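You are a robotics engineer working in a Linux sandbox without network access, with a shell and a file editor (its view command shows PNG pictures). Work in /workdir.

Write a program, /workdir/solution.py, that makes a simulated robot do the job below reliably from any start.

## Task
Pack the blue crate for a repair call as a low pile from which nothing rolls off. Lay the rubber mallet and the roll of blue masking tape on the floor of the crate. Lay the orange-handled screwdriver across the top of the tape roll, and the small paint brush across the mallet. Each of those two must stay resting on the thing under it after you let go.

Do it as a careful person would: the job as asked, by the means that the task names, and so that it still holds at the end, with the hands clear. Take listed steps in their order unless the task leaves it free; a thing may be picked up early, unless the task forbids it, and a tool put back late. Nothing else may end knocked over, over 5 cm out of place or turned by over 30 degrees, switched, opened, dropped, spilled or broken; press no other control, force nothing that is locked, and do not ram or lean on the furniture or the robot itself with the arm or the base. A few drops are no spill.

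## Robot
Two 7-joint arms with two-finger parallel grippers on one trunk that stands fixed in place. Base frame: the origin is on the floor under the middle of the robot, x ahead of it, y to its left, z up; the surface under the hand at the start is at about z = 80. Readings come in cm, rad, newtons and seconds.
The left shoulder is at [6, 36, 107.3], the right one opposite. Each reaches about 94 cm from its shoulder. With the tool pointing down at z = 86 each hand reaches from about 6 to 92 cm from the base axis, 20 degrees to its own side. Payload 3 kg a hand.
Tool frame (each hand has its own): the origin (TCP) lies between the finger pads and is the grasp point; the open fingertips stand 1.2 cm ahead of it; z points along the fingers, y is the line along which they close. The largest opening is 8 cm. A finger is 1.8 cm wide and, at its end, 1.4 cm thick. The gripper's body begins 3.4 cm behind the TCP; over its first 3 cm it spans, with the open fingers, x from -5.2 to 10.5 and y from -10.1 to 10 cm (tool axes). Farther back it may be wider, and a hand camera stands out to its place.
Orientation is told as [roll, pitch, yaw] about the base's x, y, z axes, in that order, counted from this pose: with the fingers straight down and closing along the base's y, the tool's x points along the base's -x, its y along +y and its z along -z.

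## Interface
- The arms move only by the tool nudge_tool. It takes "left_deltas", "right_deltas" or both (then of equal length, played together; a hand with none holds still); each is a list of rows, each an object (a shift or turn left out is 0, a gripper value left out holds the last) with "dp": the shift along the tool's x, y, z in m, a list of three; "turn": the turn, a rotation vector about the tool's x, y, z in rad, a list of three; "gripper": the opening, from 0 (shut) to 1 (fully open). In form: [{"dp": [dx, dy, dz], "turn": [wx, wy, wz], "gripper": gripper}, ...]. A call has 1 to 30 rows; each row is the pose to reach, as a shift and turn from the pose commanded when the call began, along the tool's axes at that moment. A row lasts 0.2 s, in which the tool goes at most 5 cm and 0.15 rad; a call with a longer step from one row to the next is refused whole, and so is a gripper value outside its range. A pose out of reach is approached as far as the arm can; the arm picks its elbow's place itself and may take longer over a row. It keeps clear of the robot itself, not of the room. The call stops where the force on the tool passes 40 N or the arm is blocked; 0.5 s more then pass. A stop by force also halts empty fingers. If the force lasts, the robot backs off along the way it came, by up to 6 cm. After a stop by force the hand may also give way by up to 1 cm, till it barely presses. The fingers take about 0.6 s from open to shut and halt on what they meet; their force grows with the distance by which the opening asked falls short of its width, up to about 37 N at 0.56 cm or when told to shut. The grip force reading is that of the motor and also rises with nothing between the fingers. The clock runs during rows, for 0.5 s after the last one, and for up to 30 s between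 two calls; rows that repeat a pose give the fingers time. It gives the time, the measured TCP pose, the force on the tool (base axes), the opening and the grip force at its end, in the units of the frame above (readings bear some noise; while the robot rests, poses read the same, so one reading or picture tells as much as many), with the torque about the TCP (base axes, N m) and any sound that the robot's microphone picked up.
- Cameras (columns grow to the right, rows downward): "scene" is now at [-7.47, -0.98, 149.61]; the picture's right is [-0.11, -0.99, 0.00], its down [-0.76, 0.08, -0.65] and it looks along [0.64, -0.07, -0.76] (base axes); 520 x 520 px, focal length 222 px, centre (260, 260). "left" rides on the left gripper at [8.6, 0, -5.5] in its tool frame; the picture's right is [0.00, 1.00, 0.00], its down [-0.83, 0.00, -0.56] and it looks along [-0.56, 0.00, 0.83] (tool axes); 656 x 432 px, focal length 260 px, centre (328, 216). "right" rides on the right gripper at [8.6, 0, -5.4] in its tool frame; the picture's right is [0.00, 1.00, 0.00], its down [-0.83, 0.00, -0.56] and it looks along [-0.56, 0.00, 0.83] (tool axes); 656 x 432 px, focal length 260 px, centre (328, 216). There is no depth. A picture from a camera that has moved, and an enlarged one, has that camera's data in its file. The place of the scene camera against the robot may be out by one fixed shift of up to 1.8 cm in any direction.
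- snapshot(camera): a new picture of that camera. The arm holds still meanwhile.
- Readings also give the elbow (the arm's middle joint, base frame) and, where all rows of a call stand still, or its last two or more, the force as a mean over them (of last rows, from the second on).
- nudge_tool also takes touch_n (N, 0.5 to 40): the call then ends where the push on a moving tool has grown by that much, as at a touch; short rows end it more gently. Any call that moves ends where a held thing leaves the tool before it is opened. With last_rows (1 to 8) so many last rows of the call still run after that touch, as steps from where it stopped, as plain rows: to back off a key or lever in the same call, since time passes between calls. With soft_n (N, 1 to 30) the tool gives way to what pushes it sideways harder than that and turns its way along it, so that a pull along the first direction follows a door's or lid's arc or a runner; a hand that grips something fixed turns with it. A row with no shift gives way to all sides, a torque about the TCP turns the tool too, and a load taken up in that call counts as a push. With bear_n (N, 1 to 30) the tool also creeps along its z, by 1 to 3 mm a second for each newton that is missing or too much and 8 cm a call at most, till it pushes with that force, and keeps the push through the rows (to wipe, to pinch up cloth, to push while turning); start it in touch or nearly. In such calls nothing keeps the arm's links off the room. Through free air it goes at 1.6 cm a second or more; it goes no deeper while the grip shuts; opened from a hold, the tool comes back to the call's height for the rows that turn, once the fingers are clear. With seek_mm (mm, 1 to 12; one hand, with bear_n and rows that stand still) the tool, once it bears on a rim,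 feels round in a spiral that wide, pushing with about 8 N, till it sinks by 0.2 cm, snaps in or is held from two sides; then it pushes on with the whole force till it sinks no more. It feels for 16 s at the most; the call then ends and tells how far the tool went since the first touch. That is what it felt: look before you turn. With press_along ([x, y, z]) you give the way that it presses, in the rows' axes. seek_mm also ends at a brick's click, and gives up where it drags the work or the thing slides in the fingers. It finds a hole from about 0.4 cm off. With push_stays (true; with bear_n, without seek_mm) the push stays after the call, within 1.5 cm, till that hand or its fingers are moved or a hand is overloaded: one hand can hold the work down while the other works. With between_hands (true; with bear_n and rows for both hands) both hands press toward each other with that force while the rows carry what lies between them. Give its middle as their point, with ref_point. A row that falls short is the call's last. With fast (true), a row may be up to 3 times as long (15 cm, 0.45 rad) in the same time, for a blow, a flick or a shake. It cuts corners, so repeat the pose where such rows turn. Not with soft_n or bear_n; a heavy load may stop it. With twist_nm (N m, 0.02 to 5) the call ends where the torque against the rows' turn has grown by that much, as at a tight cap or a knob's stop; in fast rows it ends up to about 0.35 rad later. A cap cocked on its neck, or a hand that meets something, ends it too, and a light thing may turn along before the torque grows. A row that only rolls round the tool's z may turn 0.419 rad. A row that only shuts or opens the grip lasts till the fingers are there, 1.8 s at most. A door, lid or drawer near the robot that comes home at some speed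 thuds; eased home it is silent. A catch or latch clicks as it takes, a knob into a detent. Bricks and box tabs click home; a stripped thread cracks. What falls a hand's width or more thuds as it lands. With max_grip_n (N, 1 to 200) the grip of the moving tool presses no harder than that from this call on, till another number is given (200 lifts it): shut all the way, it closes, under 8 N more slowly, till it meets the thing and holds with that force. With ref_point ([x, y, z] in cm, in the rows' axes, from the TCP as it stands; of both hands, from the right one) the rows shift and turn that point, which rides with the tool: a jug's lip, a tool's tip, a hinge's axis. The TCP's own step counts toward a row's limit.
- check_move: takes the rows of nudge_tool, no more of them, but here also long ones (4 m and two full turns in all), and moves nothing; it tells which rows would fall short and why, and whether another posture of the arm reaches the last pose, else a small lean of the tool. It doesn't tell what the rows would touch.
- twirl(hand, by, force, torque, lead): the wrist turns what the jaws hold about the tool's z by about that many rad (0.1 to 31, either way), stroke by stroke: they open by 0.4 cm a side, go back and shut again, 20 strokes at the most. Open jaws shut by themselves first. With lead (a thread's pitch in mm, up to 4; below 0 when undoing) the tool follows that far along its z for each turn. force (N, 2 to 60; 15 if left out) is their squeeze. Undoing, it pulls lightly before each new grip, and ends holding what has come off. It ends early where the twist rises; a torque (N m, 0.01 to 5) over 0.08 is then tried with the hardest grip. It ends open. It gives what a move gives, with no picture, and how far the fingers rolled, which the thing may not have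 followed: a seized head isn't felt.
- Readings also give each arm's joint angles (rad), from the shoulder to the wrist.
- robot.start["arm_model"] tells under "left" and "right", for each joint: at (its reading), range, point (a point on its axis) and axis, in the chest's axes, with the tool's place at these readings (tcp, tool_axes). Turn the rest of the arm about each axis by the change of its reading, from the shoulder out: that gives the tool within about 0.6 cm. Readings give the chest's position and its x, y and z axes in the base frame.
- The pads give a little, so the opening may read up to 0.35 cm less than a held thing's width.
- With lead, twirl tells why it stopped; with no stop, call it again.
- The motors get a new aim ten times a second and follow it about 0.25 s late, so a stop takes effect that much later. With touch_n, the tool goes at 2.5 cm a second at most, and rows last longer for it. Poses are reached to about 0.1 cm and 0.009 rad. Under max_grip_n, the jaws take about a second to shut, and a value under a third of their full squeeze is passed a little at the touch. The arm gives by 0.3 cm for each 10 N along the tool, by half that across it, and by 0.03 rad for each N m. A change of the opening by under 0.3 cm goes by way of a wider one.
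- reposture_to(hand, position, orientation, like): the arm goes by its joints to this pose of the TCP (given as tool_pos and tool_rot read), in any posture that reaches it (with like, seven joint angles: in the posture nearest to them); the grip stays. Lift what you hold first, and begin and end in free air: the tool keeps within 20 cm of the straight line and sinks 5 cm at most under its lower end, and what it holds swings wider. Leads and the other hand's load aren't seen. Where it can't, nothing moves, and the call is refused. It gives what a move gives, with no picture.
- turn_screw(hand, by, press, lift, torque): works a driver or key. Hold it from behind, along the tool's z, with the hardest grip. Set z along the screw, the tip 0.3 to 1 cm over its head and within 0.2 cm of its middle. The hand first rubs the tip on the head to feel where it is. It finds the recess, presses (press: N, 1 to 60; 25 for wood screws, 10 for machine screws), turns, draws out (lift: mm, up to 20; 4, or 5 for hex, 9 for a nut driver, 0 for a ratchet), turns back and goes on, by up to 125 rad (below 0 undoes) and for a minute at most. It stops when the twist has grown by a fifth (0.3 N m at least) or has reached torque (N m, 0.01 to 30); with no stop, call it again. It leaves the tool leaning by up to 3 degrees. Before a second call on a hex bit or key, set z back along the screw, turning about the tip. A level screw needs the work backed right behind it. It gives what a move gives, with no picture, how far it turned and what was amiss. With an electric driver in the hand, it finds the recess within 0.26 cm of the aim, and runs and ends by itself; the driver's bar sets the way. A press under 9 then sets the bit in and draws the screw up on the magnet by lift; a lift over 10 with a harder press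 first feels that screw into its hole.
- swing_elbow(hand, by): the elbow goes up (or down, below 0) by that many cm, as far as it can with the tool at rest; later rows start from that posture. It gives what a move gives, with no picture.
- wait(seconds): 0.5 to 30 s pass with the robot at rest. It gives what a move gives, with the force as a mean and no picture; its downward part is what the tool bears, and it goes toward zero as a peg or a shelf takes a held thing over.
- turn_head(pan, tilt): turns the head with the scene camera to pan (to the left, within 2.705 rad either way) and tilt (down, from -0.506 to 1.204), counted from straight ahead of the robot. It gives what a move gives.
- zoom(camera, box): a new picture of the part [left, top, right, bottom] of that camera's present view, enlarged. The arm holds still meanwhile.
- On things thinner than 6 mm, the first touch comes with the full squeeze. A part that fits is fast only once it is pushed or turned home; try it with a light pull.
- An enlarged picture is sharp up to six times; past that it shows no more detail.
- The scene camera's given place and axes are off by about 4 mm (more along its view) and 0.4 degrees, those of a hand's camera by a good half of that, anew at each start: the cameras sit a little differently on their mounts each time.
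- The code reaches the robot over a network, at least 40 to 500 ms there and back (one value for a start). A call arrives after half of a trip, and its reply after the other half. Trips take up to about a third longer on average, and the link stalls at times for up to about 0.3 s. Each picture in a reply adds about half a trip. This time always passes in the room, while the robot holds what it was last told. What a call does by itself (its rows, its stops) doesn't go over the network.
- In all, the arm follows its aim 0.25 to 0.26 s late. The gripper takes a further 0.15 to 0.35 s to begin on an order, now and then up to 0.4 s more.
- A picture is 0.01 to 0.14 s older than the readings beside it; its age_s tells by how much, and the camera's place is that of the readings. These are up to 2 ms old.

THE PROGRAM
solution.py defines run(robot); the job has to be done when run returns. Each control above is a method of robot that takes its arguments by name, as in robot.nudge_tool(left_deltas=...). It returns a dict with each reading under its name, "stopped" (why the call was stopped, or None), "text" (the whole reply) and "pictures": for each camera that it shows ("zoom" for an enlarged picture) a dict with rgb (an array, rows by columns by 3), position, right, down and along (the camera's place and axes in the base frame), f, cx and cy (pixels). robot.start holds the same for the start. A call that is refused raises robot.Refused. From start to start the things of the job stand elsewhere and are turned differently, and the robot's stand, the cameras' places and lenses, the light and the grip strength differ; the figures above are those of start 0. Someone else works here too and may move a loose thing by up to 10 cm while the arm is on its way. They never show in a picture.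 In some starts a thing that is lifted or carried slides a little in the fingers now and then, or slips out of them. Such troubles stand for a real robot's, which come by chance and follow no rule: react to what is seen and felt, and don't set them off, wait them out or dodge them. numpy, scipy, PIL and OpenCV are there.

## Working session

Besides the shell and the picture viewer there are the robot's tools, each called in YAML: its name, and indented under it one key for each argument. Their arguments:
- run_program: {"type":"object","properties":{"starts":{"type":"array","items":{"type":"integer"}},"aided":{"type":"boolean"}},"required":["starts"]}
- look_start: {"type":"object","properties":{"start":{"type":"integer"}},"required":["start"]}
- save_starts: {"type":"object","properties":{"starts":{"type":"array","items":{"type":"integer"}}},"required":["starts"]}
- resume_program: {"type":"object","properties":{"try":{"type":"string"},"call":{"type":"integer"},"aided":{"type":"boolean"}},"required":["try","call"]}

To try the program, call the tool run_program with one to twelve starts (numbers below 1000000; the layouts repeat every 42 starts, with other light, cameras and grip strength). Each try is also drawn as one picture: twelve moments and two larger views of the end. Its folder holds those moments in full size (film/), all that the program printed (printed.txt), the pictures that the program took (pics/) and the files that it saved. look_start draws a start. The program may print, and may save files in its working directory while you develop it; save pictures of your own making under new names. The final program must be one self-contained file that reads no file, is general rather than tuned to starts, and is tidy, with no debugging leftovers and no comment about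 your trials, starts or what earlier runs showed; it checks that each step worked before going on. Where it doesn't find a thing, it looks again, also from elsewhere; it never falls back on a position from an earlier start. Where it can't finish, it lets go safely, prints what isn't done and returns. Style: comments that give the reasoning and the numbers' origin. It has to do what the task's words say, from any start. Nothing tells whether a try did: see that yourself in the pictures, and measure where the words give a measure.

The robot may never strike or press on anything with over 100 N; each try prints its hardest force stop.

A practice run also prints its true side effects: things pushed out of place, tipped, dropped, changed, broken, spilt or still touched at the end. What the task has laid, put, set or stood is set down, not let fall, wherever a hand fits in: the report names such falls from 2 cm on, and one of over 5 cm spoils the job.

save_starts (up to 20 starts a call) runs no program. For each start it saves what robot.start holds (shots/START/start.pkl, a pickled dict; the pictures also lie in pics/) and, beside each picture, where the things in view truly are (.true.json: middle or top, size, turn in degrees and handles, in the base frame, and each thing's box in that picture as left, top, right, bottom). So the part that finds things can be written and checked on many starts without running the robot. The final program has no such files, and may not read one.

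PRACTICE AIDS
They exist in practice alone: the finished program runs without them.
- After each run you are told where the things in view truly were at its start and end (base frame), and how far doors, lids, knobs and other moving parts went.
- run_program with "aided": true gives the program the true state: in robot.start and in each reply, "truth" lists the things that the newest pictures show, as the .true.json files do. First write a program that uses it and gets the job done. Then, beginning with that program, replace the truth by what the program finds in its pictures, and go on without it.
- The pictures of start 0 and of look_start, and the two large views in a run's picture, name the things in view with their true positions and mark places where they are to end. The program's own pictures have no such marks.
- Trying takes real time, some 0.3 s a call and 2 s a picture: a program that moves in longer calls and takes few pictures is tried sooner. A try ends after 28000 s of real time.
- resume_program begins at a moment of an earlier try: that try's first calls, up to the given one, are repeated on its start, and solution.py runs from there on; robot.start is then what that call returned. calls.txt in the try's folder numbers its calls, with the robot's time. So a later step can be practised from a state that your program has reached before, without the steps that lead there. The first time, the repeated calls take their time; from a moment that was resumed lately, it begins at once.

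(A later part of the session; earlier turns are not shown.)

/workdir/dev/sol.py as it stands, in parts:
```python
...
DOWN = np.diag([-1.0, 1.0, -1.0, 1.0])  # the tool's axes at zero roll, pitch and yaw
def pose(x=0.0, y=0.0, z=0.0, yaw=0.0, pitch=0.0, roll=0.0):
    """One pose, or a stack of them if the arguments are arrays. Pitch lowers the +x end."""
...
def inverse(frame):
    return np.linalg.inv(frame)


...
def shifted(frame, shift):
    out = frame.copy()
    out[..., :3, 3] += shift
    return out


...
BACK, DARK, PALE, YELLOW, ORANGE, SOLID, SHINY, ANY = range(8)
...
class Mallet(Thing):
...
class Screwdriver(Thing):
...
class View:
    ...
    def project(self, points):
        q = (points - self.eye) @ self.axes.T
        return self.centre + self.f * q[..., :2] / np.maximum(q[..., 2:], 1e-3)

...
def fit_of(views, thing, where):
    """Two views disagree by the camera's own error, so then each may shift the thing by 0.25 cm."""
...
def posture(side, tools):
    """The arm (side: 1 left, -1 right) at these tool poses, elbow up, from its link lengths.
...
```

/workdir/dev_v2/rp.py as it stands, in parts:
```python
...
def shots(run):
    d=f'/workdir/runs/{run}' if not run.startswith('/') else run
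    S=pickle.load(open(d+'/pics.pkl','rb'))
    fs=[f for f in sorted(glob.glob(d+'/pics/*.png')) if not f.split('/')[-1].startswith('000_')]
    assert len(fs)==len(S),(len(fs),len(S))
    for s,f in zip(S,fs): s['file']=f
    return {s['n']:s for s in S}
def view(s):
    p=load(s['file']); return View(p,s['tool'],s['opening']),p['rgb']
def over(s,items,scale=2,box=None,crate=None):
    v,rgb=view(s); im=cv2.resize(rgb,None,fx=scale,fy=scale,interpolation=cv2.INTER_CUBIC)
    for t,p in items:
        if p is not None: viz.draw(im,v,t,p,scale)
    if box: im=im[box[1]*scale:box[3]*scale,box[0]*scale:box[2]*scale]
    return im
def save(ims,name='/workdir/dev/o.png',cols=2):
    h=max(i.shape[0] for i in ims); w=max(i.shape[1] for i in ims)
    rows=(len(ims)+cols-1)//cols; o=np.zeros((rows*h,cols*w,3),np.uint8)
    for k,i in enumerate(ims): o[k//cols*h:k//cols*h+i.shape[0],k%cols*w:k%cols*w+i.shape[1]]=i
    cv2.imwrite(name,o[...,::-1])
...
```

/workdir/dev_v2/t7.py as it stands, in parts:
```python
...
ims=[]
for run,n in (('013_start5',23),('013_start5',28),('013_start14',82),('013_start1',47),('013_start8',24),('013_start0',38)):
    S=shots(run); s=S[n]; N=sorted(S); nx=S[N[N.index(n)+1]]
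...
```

View /workdir/runs/014_start6/film.png

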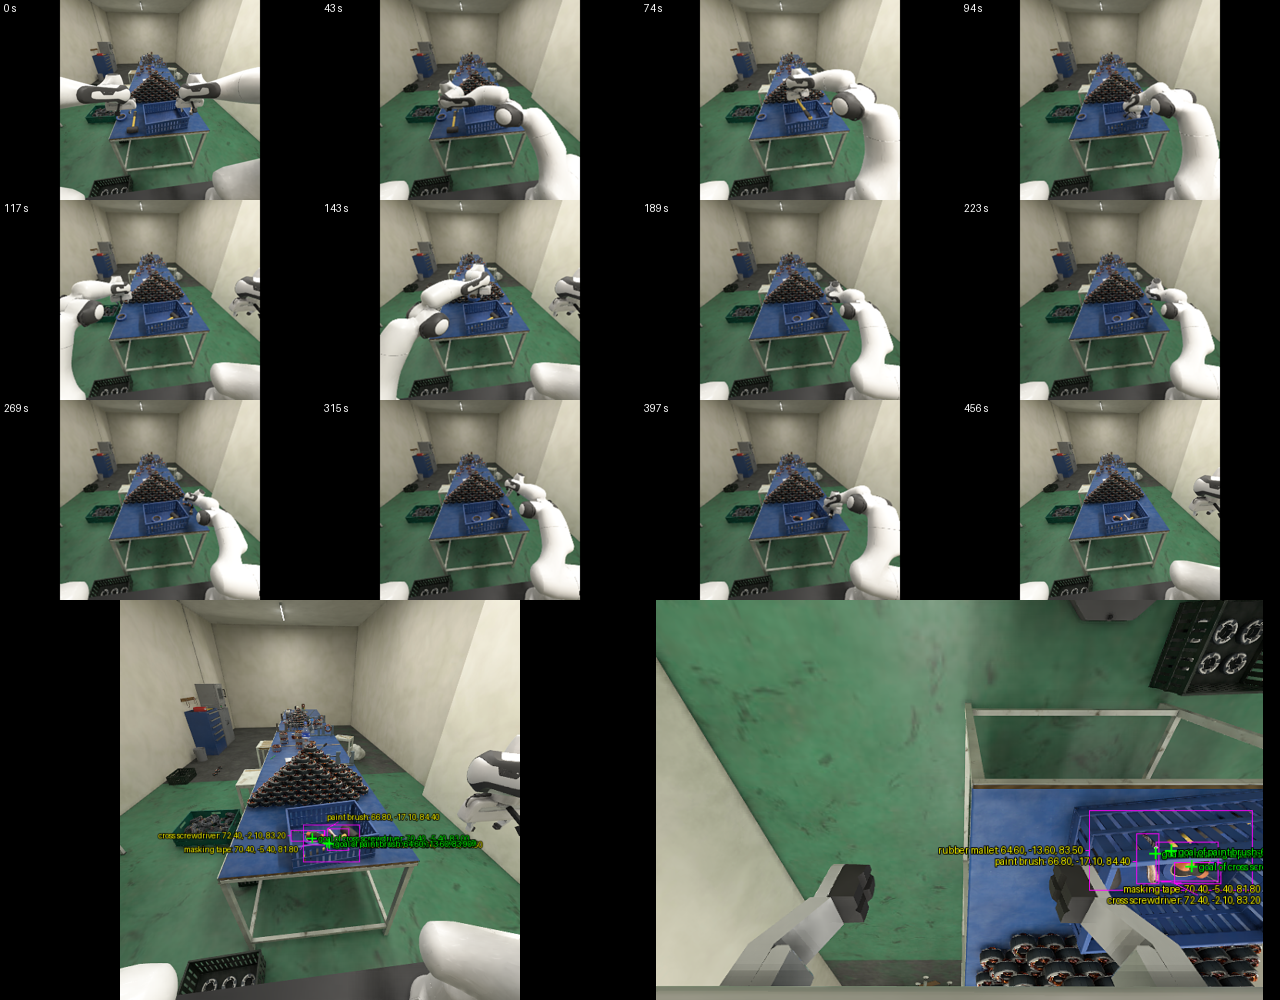

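```bash
cd /workdir/runs; for r in 014_start6 014_start17; do echo == $r; sed -n '/ADVANCE screwdriver/,$p' $r/log.txt | cut -c1-175 | grep -v -E "^\[[0-9]+ [0-9]+s\]  (crate|crossing)" | grep -v -E "brush" ; done
```

```text
== 014_start6
[66 171s] ADVANCE screwdriver
[67 179s] STROKE screwdriver right c7.3 (95.44,-51.37,84.73 y-170.7 p43.5 r16.6) (92.41,-51.54,84.66 y-176.0 p30.8 r12.3)
[71 189s]  see screwdriver True q0.84/0.79 n1 (97.25,-44.08,81.31 y76.9 p2.2 r-0.0) ERR s-0.22 l-0.30 y-1.1 tz81.5 tilt0
[71 189s] SETBACK there is less room for the hand at the screwdriver than it seemed
[71 189s] ADVANCE screwdriver
[71 189s] STROKE screwdriver right c8.5 (95.54,-51.72,84.69 y-170.7 p43.5 r16.6) (92.85,-51.89,84.63 y-176.0 p30.8 r12.3)
[74 193s]  see screwdriver True q0.84/0.82 n1 (97.25,-44.08,81.30 y76.9 p2.2 r0.0) ERR s-0.22 l-0.31 y-1.1 tz81.5 tilt0
[77 200s]  see screwdriver True q0.91/0.64 n1 (97.20,-44.17,81.31 y76.7 p2.3 r0.0) ERR s-0.32 l-0.28 y-1.3 tz81.5 tilt0
[79 207s]    stop  [95.47, -51.82, 84.85] [-0.3, -0.2, 1.1]
[80 209s]  ended (92.77,-52.02,84.57 y-176.6 p30.7 r12.1)
[84 216s]  see screwdriver True q0.78/1.00 n1 (95.87,-43.63,81.27 y77.6 p2.4 r0.1) ERR s-0.15 l-0.50 y-3.4 tz81.6 tilt43
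[84 216s] ADVANCE screwdriver
[84 216s] STROKE screwdriver right c7.0 (94.88,-52.00,84.66 y-173.6 p37.5 r14.6) (92.44,-49.56,84.66 y-173.6 p37.5 r14.6)
[87 221s]  see screwdriver True q0.84/0.90 n1 (95.91,-43.76,81.30 y77.8 p2.3 r0.0) ERR s-0.28 l-0.56 y-3.2 tz81.6 tilt43
[90 228s]  see screwdriver True q0.91/0.66 n1 (95.91,-43.86,81.30 y77.7 p2.2 r-0.0) ERR s-0.38 l-0.58 y-3.3 tz81.6 tilt43
[93 237s]  ended (92.49,-50.06,84.83 y-173.4 p37.8 r14.6)
[97 244s]  see screwdriver True q0.79/1.00 n1 (97.31,-42.96,81.30 y53.9 p2.2 r-0.9) ERR s-0.16 l-0.60 y-2.1 tz81.6 tilt43
[97 244s] ADVANCE screwdriver
[97 244s] STROKE screwdriver right c6.4 (93.60,-48.33,84.63 y-4.2 p-31.4 r12.5) (91.13,-42.37,84.63 y-4.2 p-31.4 r12.5)
[101 255s]  see screwdriver True q0.84/0.83 n1 (97.26,-42.54,81.30 y54.6 p3.1 r0.1) ERR s0.17 l-0.32 y-1.4 tz81.6 tilt43
[104 263s]  see screwdriver True q0.90/1.00 n1 (97.13,-42.65,81.23 y52.8 p4.5 r-0.1) ERR s0.01 l-0.27 y-3.2 tz81.6 tilt43
[106 269s]    stop  [93.29, -48.03, 85.16] [-0.7, 0.3, 0.3]
[107 274s]  ended (90.89,-41.82,83.18 y-5.2 p-31.4 r12.7)
[111 280s]  see screwdriver True q0.82/0.99 n1 (96.87,-41.35,81.33 y53.3 p2.8 r0.0) ERR s0.25 l-0.28 y-2.7 tz81.3 tilt79
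[111 280s] ADVANCE screwdriver
[111 280s] STROKE screwdriver right c5.9 (93.43,-46.49,84.73 y-4.2 p-31.4 r12.5) (91.00,-44.05,84.73 y-4.2 p-31.4 r12.5)
[114 286s]  see screwdriver True q0.86/0.81 n1 (96.89,-41.52,81.30 y53.3 p2.4 r-0.0) ERR s0.12 l-0.39 y-2.7 tz81.3 tilt79
[117 292s]  see screwdriver True q0.88/1.00 n1 (96.82,-41.56,81.23 y51.5 p4.5 r-0.1) ERR s0.04 l-0.35 y-4.5 tz81.3 tilt79
[119 299s]    stop  [93.19, -46.62, 85.0] [0.0, 0.2, 0.8]
[120 302s]  ended (90.88,-44.00,84.87 y-6.2 p-31.2 r12.7)
[124 309s]  see screwdriver True q0.82/0.86 n1 (95.31,-39.74,81.28 y49.8 p2.9 r-0.1) ERR s0.20 l0.16 y0.8 tz80.8 tilt173
[124 309s] ADVANCE screwdriver
[124 309s] PICK screwdriver right c5.3 o5.9 tilt22 (90.64,-45.09,82.37 y53.6 p-19.7 r-9.3) at [-7.1 -0.   0.7] stop None
[127 314s]  see screwdriver True q0.82/1.00 n1 (95.13,-39.95,81.32 y49.1 p3.2 r-0.0) ERR s-0.07 l0.16 y0.1 tz80.8 tilt173
[130 322s]  see screwdriver True q0.79/1.00 n1 (94.91,-40.26,81.24 y48.8 p3.5 r-0.0) ERR s-0.46 l0.12 y-0.2 tz80.8 tilt173
[133 330s]  gripped 3.14 (6.41,-0.02,-3.45 y-0.4 p22.7 r0.1)
[137 339s]  held screwdriver (6.41,-0.02,-3.45 y-0.4 p22.7 r0.1) open3.14 ERR s-0.51 l-0.02 y0.4 tz108.8 tilt168
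[139 342s]  held screwdriver (4.91,0.05,-4.29 y-0.5 p33.1 r0.1) open3.14 ERR s-1.54 l0.07 y-0.7 tz97.9 tilt168
[139 342s]  below tape (70.33,-5.40,81.95 y172.2 p1.5 r0.2) ERR s0.03 l-0.07 y0.0 tz81.8 tilt0
[141 344s]  held screwdriver (5.00,0.06,-4.21 y-0.5 p32.1 r0.0) open3.14 ERR s-1.40 l0.01 y0.1 tz99.1 tilt170
[141 344s]  below tape (70.31,-5.35,81.92 y172.3 p1.4 r0.5) ERR s-0.01 l-0.10 y0.0 tz81.8 tilt0
[144 352s]  held screwdriver (5.52,0.03,-4.05 y-0.5 p28.3 r0.0) open3.14 ERR s-0.97 l0.06 y0.1 tz87.4 tilt170
[144 352s]  below tape (70.34,-5.68,81.91 y172.3 p1.5 r0.5) ERR s0.28 l0.05 y0.0 tz81.8 tilt0
[146 358s]    stop  [68.53, -8.94, 85.36] [0.1, 0.1, 0.0]
[146 358s]  down (71.84,-3.09,84.04 y60.0 p4.0 r0.0) dz-0.10
[153 370s]  see screwdriver True q0.66/1.00 n1 (72.18,-2.08,83.68 y57.9 p8.1 r-0.9) ERR s-0.09 l0.20 y-0.1 tz83.2 tilt169
[165 397s]  gripped 3.48 (-2.55,-0.09,-0.71 y0.1 p6.9 r0.2)
[171 408s]  below mallet (64.68,-13.90,82.52 y-62.7 p-1.3 r0.0) ERR s0.30 l-0.07 y-0.7 tz83.5 tilt0
[174 416s]  below mallet (64.70,-13.80,82.53 y-63.0 p-1.8 r-0.2) ERR s0.22 l-0.00 y-1.0 tz83.5 tilt0
[176 422s]    stop  [64.81, -18.09, 85.43] [1.2, 1.0, -0.1]
[176 422s]  down (66.93,-17.11,83.99 y-153.0 p0.0 r1.3) dz0.23
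[177 422s]  below mallet (64.77,-13.70,82.53 y-63.1 p-2.1 r-0.3) ERR s0.17 l0.10 y-1.1 tz83.5 tilt0
[179 423s]  below mallet (64.75,-13.68,82.52 y-63.0 p-2.2 r-0.4) ERR s0.14 l0.10 y-1.0 tz83.5 tilt0
[187 441s] INSPECT
[191 450s]  see mallet True q0.75/0.90 n1 (64.47,-13.49,82.69 y-61.3 p-1.1 r0.0) ERR s-0.16 l-0.07 y0.7 tz83.5 tilt0
[191 450s]  see tape True q0.97/0.65 n1 (70.28,-5.46,81.77 y173.9 p-0.4 r-0.2) ERR s0.10 l-0.09 y0.0 tz81.8 tilt0
[191 450s]  see screwdriver True q0.59/1.00 n1 (72.20,-2.24,83.54 y57.9 p7.3 r-1.7) ERR s-0.22 l0.09 y-0.1 tz83.2 tilt169
== 014_start17
[91 210s] ADVANCE screwdriver
[92 218s] PICK screwdriver right c10.0 o3.2 tilt28 (92.27,-43.33,81.74 y3.6 p-28.2 r0.1) at [4.6 0.  0.7] stop (83.50,-39.00,81.30 y-116.4 p2.3 r0.0)
[95 226s]  see screwdriver True q0.79/0.84 n1 (96.47,-43.34,81.28 y-176.1 p2.6 r-0.0) ERR s-0.19 l-0.25 y-0.1 tz81.5 tilt0
[98 233s]  see screwdriver True q0.69/1.00 n1 (96.21,-43.37,81.28 y-176.1 p2.1 r-0.0) ERR s0.07 l-0.24 y-0.1 tz81.5 tilt0
[101 238s]  gripped 0.52 (3.78,-0.07,-2.66 y-179.9 p-25.5 r0.0)
[104 244s]    stop stopped in row 3 (right hand): the held thing left the tool; the commanded pose is now the measured one [90.17, -43.78, 99.96] [-1.3, -1.8, 0.7]
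[104 244s] SETBACK the right arm was stopped on its way
[108 249s]  held screwdriver (3.78,-0.07,-2.66 y-179.9 p-25.5 r0.0) open0.0 ERR s-1.60 l1.53 y-4.3 tz80.8 tilt157
[112 258s]  held screwdriver (3.03,0.14,-2.67 y178.2 p-29.7 r0.6) open0.0 ERR s-0.92 l1.32 y-6.0 tz80.8 tilt157
[114 262s]    stop  [88.31, -41.41, 81.53] [-0.6, 0.1, 0.1]
[114 262s]  down (91.50,-39.00,81.30 y-146.5 p2.3 r0.0) dz-0.43
[119 270s]  see screwdriver True q0.86/0.74 n1 (88.98,-37.70,81.27 y-168.4 p3.2 r-1.1) ERR s-0.16 l-0.37 y-0.4 tz80.8 tilt157
[119 270s] ADVANCE screwdriver
[119 270s] PICK screwdriver right c6.1 o3.2 tilt8 (87.18,-38.08,81.62 y11.5 p-7.8 r1.1) at [1.8 0.  0.4] stop (83.50,-43.00,81.27 y-168.4 p3.2 r-1.1)
[122 274s]  see screwdriver True q0.82/1.00 n1 (89.10,-37.69,81.31 y-168.3 p3.4 r-0.0) ERR s-0.28 l-0.36 y-0.3 tz80.8 tilt157
[125 281s]  see screwdriver True q0.84/0.98 n1 (88.84,-37.75,81.27 y-168.3 p2.0 r-0.1) ERR s-0.01 l-0.36 y-0.3 tz80.8 tilt157
[128 287s]  gripped 0.54 (1.69,0.14,-0.61 y-179.9 p-4.5 r-0.4)
[132 293s]  held screwdriver (1.70,0.20,-0.55 y180.0 p-2.3 r-0.4) open0.53 ERR s-0.04 l-0.28 y-1.5 tz98.5 tilt156
[136 302s]  held screwdriver (1.79,0.21,-0.45 y-180.0 p1.6 r-0.4) open0.53 ERR s-0.18 l-0.38 y-1.3 tz83.2 tilt156
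[138 306s]    stop  [81.73, -43.63, 81.56] [0.2, -0.3, 1.5]
[138 306s]  down (83.50,-43.00,81.27 y-168.4 p3.2 r-1.1) dz-0.10
[143 313s]  see screwdriver True q0.82/1.00 n1 (83.53,-42.93,81.31 y-167.9 p3.3 r0.0) ERR s-0.31 l-0.31 y-0.9 tz80.8 tilt157
[143 313s] ADVANCE screwdriver
[143 313s] PICK screwdriver right c1.3 o5.8 tilt15 (88.39,-41.89,82.00 y12.1 p-14.8 r-0.0) at [-5.  -0.   0.4] stop None
[146 316s]  see screwdriver True q0.76/0.65 n1 (83.54,-42.91,81.31 y-168.0 p3.6 r-0.0) ERR s-0.32 l-0.33 y-1.0 tz80.8 tilt157
[149 323s]  see screwdriver True q0.87/0.71 n1 (83.37,-42.98,81.29 y-167.9 p2.7 r-0.0) ERR s-0.14 l-0.29 y-0.9 tz80.8 tilt157
[152 330s]  gripped 3.3 (-5.07,-0.07,0.72 y-179.7 p-11.5 r0.1)
[156 341s]  held screwdriver (-5.36,0.05,0.75 y-179.7 p-11.4 r0.1) open3.3 ERR s0.13 l-0.27 y-1.6 tz109.4 tilt157
[158 343s]  held screwdriver (-5.26,0.07,0.71 y-179.5 p-11.3 r0.0) open3.3 ERR s0.09 l-0.27 y-2.0 tz98.2 tilt158
[158 343s]  below tape (66.55,-16.97,81.87 y50.1 p0.3 r-0.3) ERR s-0.05 l-0.02 y0.0 tz81.8 tilt0
[161 350s]  held screwdriver (-5.30,0.14,0.60 y-178.7 p-10.5 r-0.2) open3.3 ERR s0.06 l-0.31 y-0.8 tz85.9 tilt157
[161 350s]  below tape (66.27,-17.17,81.85 y50.2 p0.2 r-0.3) ERR s0.25 l0.14 y0.0 tz81.8 tilt0
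[163 354s]    stop  [64.05, -16.59, 84.86] [-0.3, -0.1, 0.2]
[163 354s]  down (69.23,-17.56,84.04 y-7.5 p4.0 r-0.0) dz0.07
[170 367s]  see screwdriver True q0.59/0.83 n1 (69.26,-17.05,84.16 y-5.8 p9.3 r-0.1) ERR s-0.06 l0.14 y1.2 tz83.4 tilt155
[179 386s]  gripped 3.51 (2.51,-0.11,-0.76 y-179.9 p-0.2 r-0.0)
[185 397s]  below mallet (72.26,-7.17,82.67 y1.8 p-0.9 r-0.0) ERR s-0.04 l0.34 y0.8 tz83.5 tilt0
[188 403s]  below mallet (72.60,-7.20,82.68 y2.1 p-1.7 r-0.0) ERR s0.30 l0.30 y1.1 tz83.5 tilt0
[190 408s]    stop  [74.94, -9.12, 85.03] [0.1, -0.2, 1.0]
[190 408s]  down (74.55,-6.64,84.08 y-87.9 p-0.0 r0.9) dz0.31
[191 408s]  below mallet (72.70,-7.21,82.68 y2.1 p-1.8 r-0.1) ERR s0.40 l0.29 y1.1 tz83.5 tilt0
[193 409s]  below mallet (72.69,-7.20,82.68 y2.1 p-1.9 r-0.1) ERR s0.40 l0.29 y1.1 tz83.5 tilt0
[200 419s] INSPECT
[204 426s]  see mallet True q0.77/0.90 n1 (72.28,-7.11,82.65 y1.2 p-2.3 r-0.3) ERR s-0.01 l0.39 y0.2 tz83.5 tilt0
[204 426s]  see tape True q0.95/0.76 n1 (66.41,-16.68,81.89 y47.3 p0.1 r-0.2) ERR s0.05 l-0.32 y0.0 tz81.8 tilt0
[204 426s]  see screwdriver True q0.67/1.00 n1 (69.26,-16.93,83.98 y-6.9 p10.5 r0.2) ERR s-0.07 l0.26 y0.1 tz83.4 tilt155
```

```bash
cd /workdir/dev; cat > t10.py <<'E'
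from rp import *
import sys
# last two pictures of runs, cropped round a thing
name=sys.argv[1]; ims=[]
for run in sys.argv[2:]:
    S=shots(run); N=sorted(S)
    for n in N[-2:]:
        s=S[n]; v,rgb=view(s); P=s['est'][name]
        c=v.project(P[None,:3,3])[0].astype(int); x0=int(np.clip(c[0]-110,0,656-220)); y0=int(np.clip(c[1]-110,0,432-220))
        ims.append(over(s,[],scale=3,box=(x0,y0,x0+220,y0+220)))
save(ims,cols=2 if len(ims)<5 else 4)
E
python t10.py screwdriver 014_start6 014_start17
```

```text
(no output)
```

View /workdir/dev/o.png

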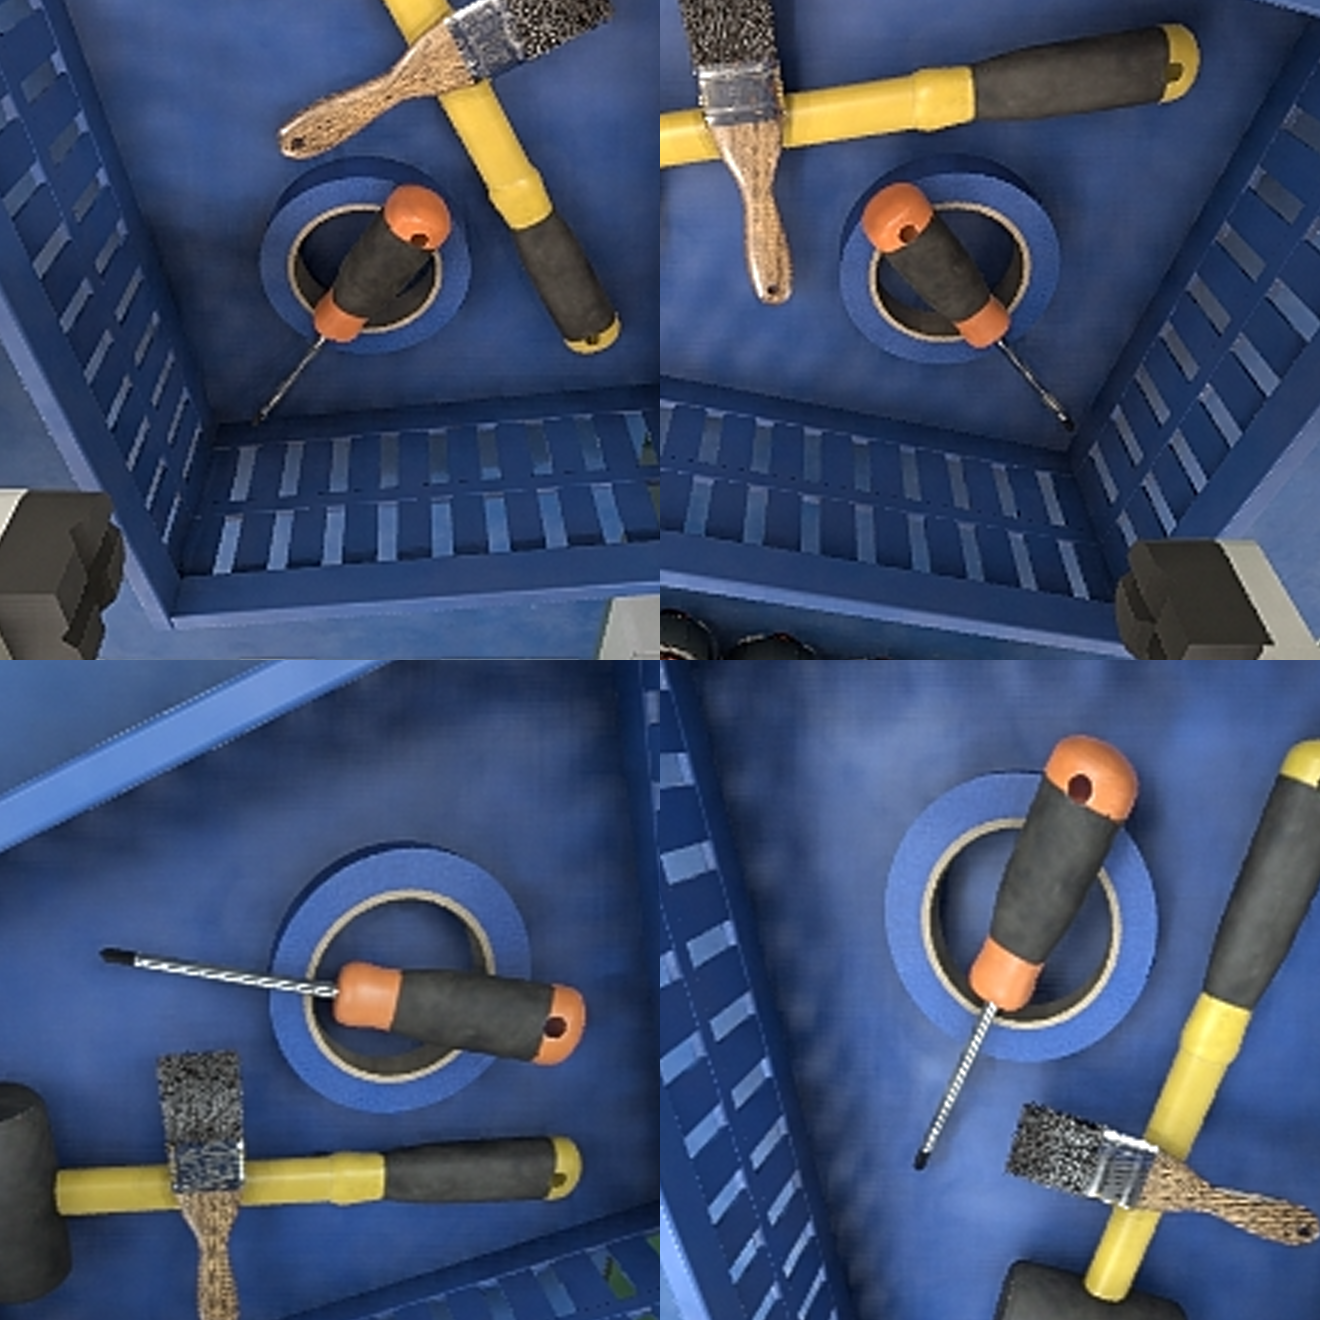

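```bash
cd /workdir/dev; cat > t11.py <<'E'
from sol import *
for lean in np.arange(0,1.3,0.12):
    line=f'{np.degrees(lean):.0f}: '
    for z in (80.4,82.0,83.0):
        d=np.arange(70,98,0.1); h=pose(pitch=-lean)@DOWN
        tip=np.array([np.clip(-h[2,0]/0.2,-1,1)*0.9,0,1.2]); h[:3,3]=-h[:3,:3]@tip
        T=shifted(np.tile(h,(len(d),1,1)),np.c_[6+d,-36+0*d,z+0*d])
        s,b,t,balls,r=posture(-1,T); k=np.flatnonzero(s<71.66)[-1]
        line+=f' z{z}: {d[k]:.1f} bend{b[k]:.2f} wristz{balls[k,0,2]:.0f}'
    print(line)
E
python t11.py
cat > t12.py <<'E'
from rp import *
S=shots('014_start13'); N=sorted(S); ims=[]
m=Mallet(); d=Screwdriver()
for n in (17,): 
    s=S[n]; ims.append(over(s,[(m,s['est']['mallet'])],scale=1)); v,_=view(s); ims.append((np.dstack([v.classes[DARK],v.classes[YELLOW],v.classes[BACK]])*255).astype(np.uint8))
for n in (177,180,216,299):
    s=S[n]; ims.append(over(s,[],scale=1))
save(ims)
E
python t12.py
```

```text
0:  z80.4: 80.2 bend1.20 wristz102 z82.0: 80.3 bend1.22 wristz104 z83.0: 80.4 bend1.24 wristz105
7:  z80.4: 82.2 bend1.07 wristz101 z82.0: 82.3 bend1.09 wristz103 z83.0: 82.3 bend1.10 wristz104
14:  z80.4: 84.1 bend0.93 wristz100 z82.0: 84.2 bend0.94 wristz101 z83.0: 84.3 bend0.96 wristz102
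21:  z80.4: 86.1 bend0.78 wristz98 z82.0: 86.3 bend0.80 wristz100 z83.0: 86.4 bend0.82 wristz101
28:  z80.4: 87.9 bend0.64 wristz96 z82.0: 88.1 bend0.66 wristz98 z83.0: 88.2 bend0.67 wristz99
34:  z80.4: 89.3 bend0.49 wristz94 z82.0: 89.5 bend0.50 wristz96 z83.0: 89.7 bend0.52 wristz97
41:  z80.4: 90.3 bend0.34 wristz92 z82.0: 90.6 bend0.36 wristz93 z83.0: 90.8 bend0.37 wristz94
48:  z80.4: 90.9 bend0.18 wristz89 z82.0: 91.2 bend0.19 wristz91 z83.0: 91.5 bend0.22 wristz92
55:  z80.4: 91.0 bend0.02 wristz86 z82.0: 91.5 bend0.05 wristz88 z83.0: 91.7 bend0.05 wristz89
62:  z80.4: 90.7 bend-0.14 wristz84 z82.0: 91.2 bend-0.12 wristz85 z83.0: 91.5 bend-0.11 wristz86
69:  z80.4: 89.9 bend-0.30 wristz81 z82.0: 90.5 bend-0.28 wristz83 z83.0: 90.8 bend-0.27 wristz84
```

View /workdir/dev/o.png

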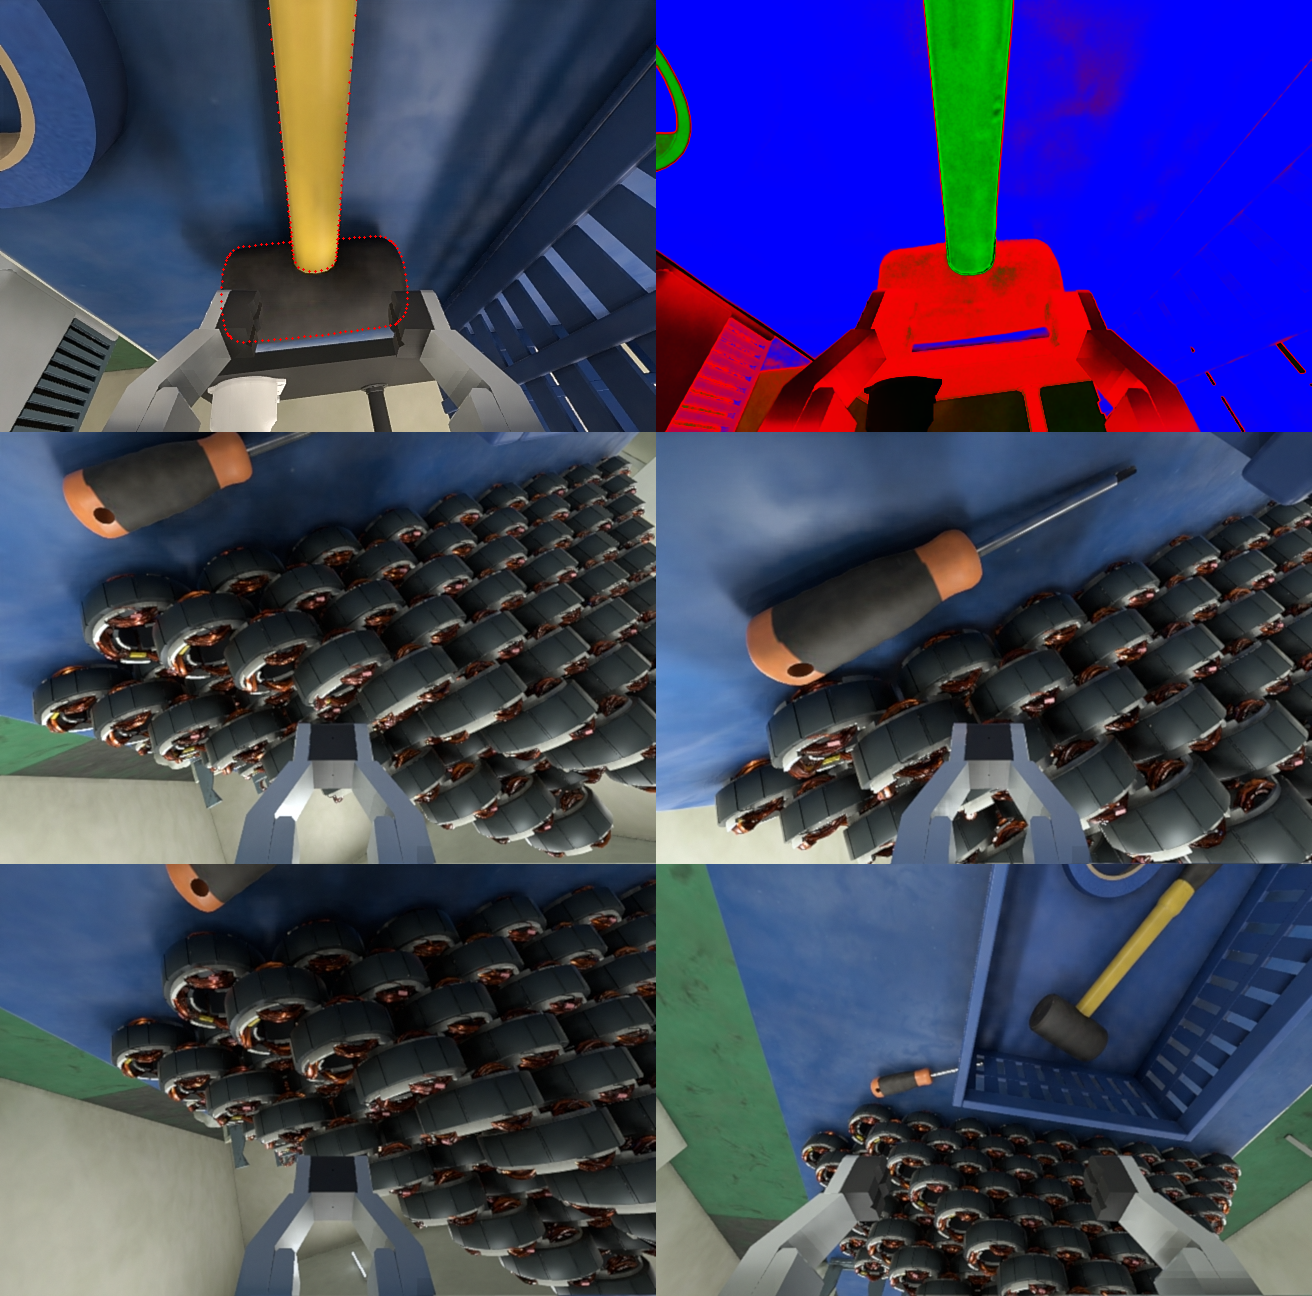

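```bash
cd /workdir/dev; cat > t12.py <<'E'
from rp import *
ims=[]; d=Screwdriver()
for run,n in (('014_start6',137),('014_start6',139),('014_start6',144),('013_start14',157),('013_start14',162),('013_start5',111)):
    S=shots(run); N=sorted(S); s=S[n]; v,_=view(s)
    first=n
    while S[N[N.index(first)-1]]['thing']: first=N[N.index(first)-1]
    P=s['tool']@inverse(S[first]['held']); f=fit_of([v],d,P); print(run,n,f[1:],s['truth']['screwdriver']['tilt'])
    ims.append(over(s,[(d,P)],scale=1))
save(ims)
E
python t12.py
```

```text
014_start6 137 (np.float64(-0.12425806643858937), np.float64(0.7829099472418208)) 168
014_start6 139 (np.float64(0.07265824576105898), np.float64(0.7770317474628774)) 168
014_start6 144 (np.float64(0.2421723617307042), np.float64(0.7799988679843729)) 170
013_start14 157 (np.float64(0.012463617472001073), np.float64(0.6982758620689653)) 13
013_start14 162 (np.float64(-0.03345103460608179), np.float64(0.7357142857142855)) 10
013_start5 111 (np.float64(0.317381015336732), np.float64(0.5425797903765146)) 56
```

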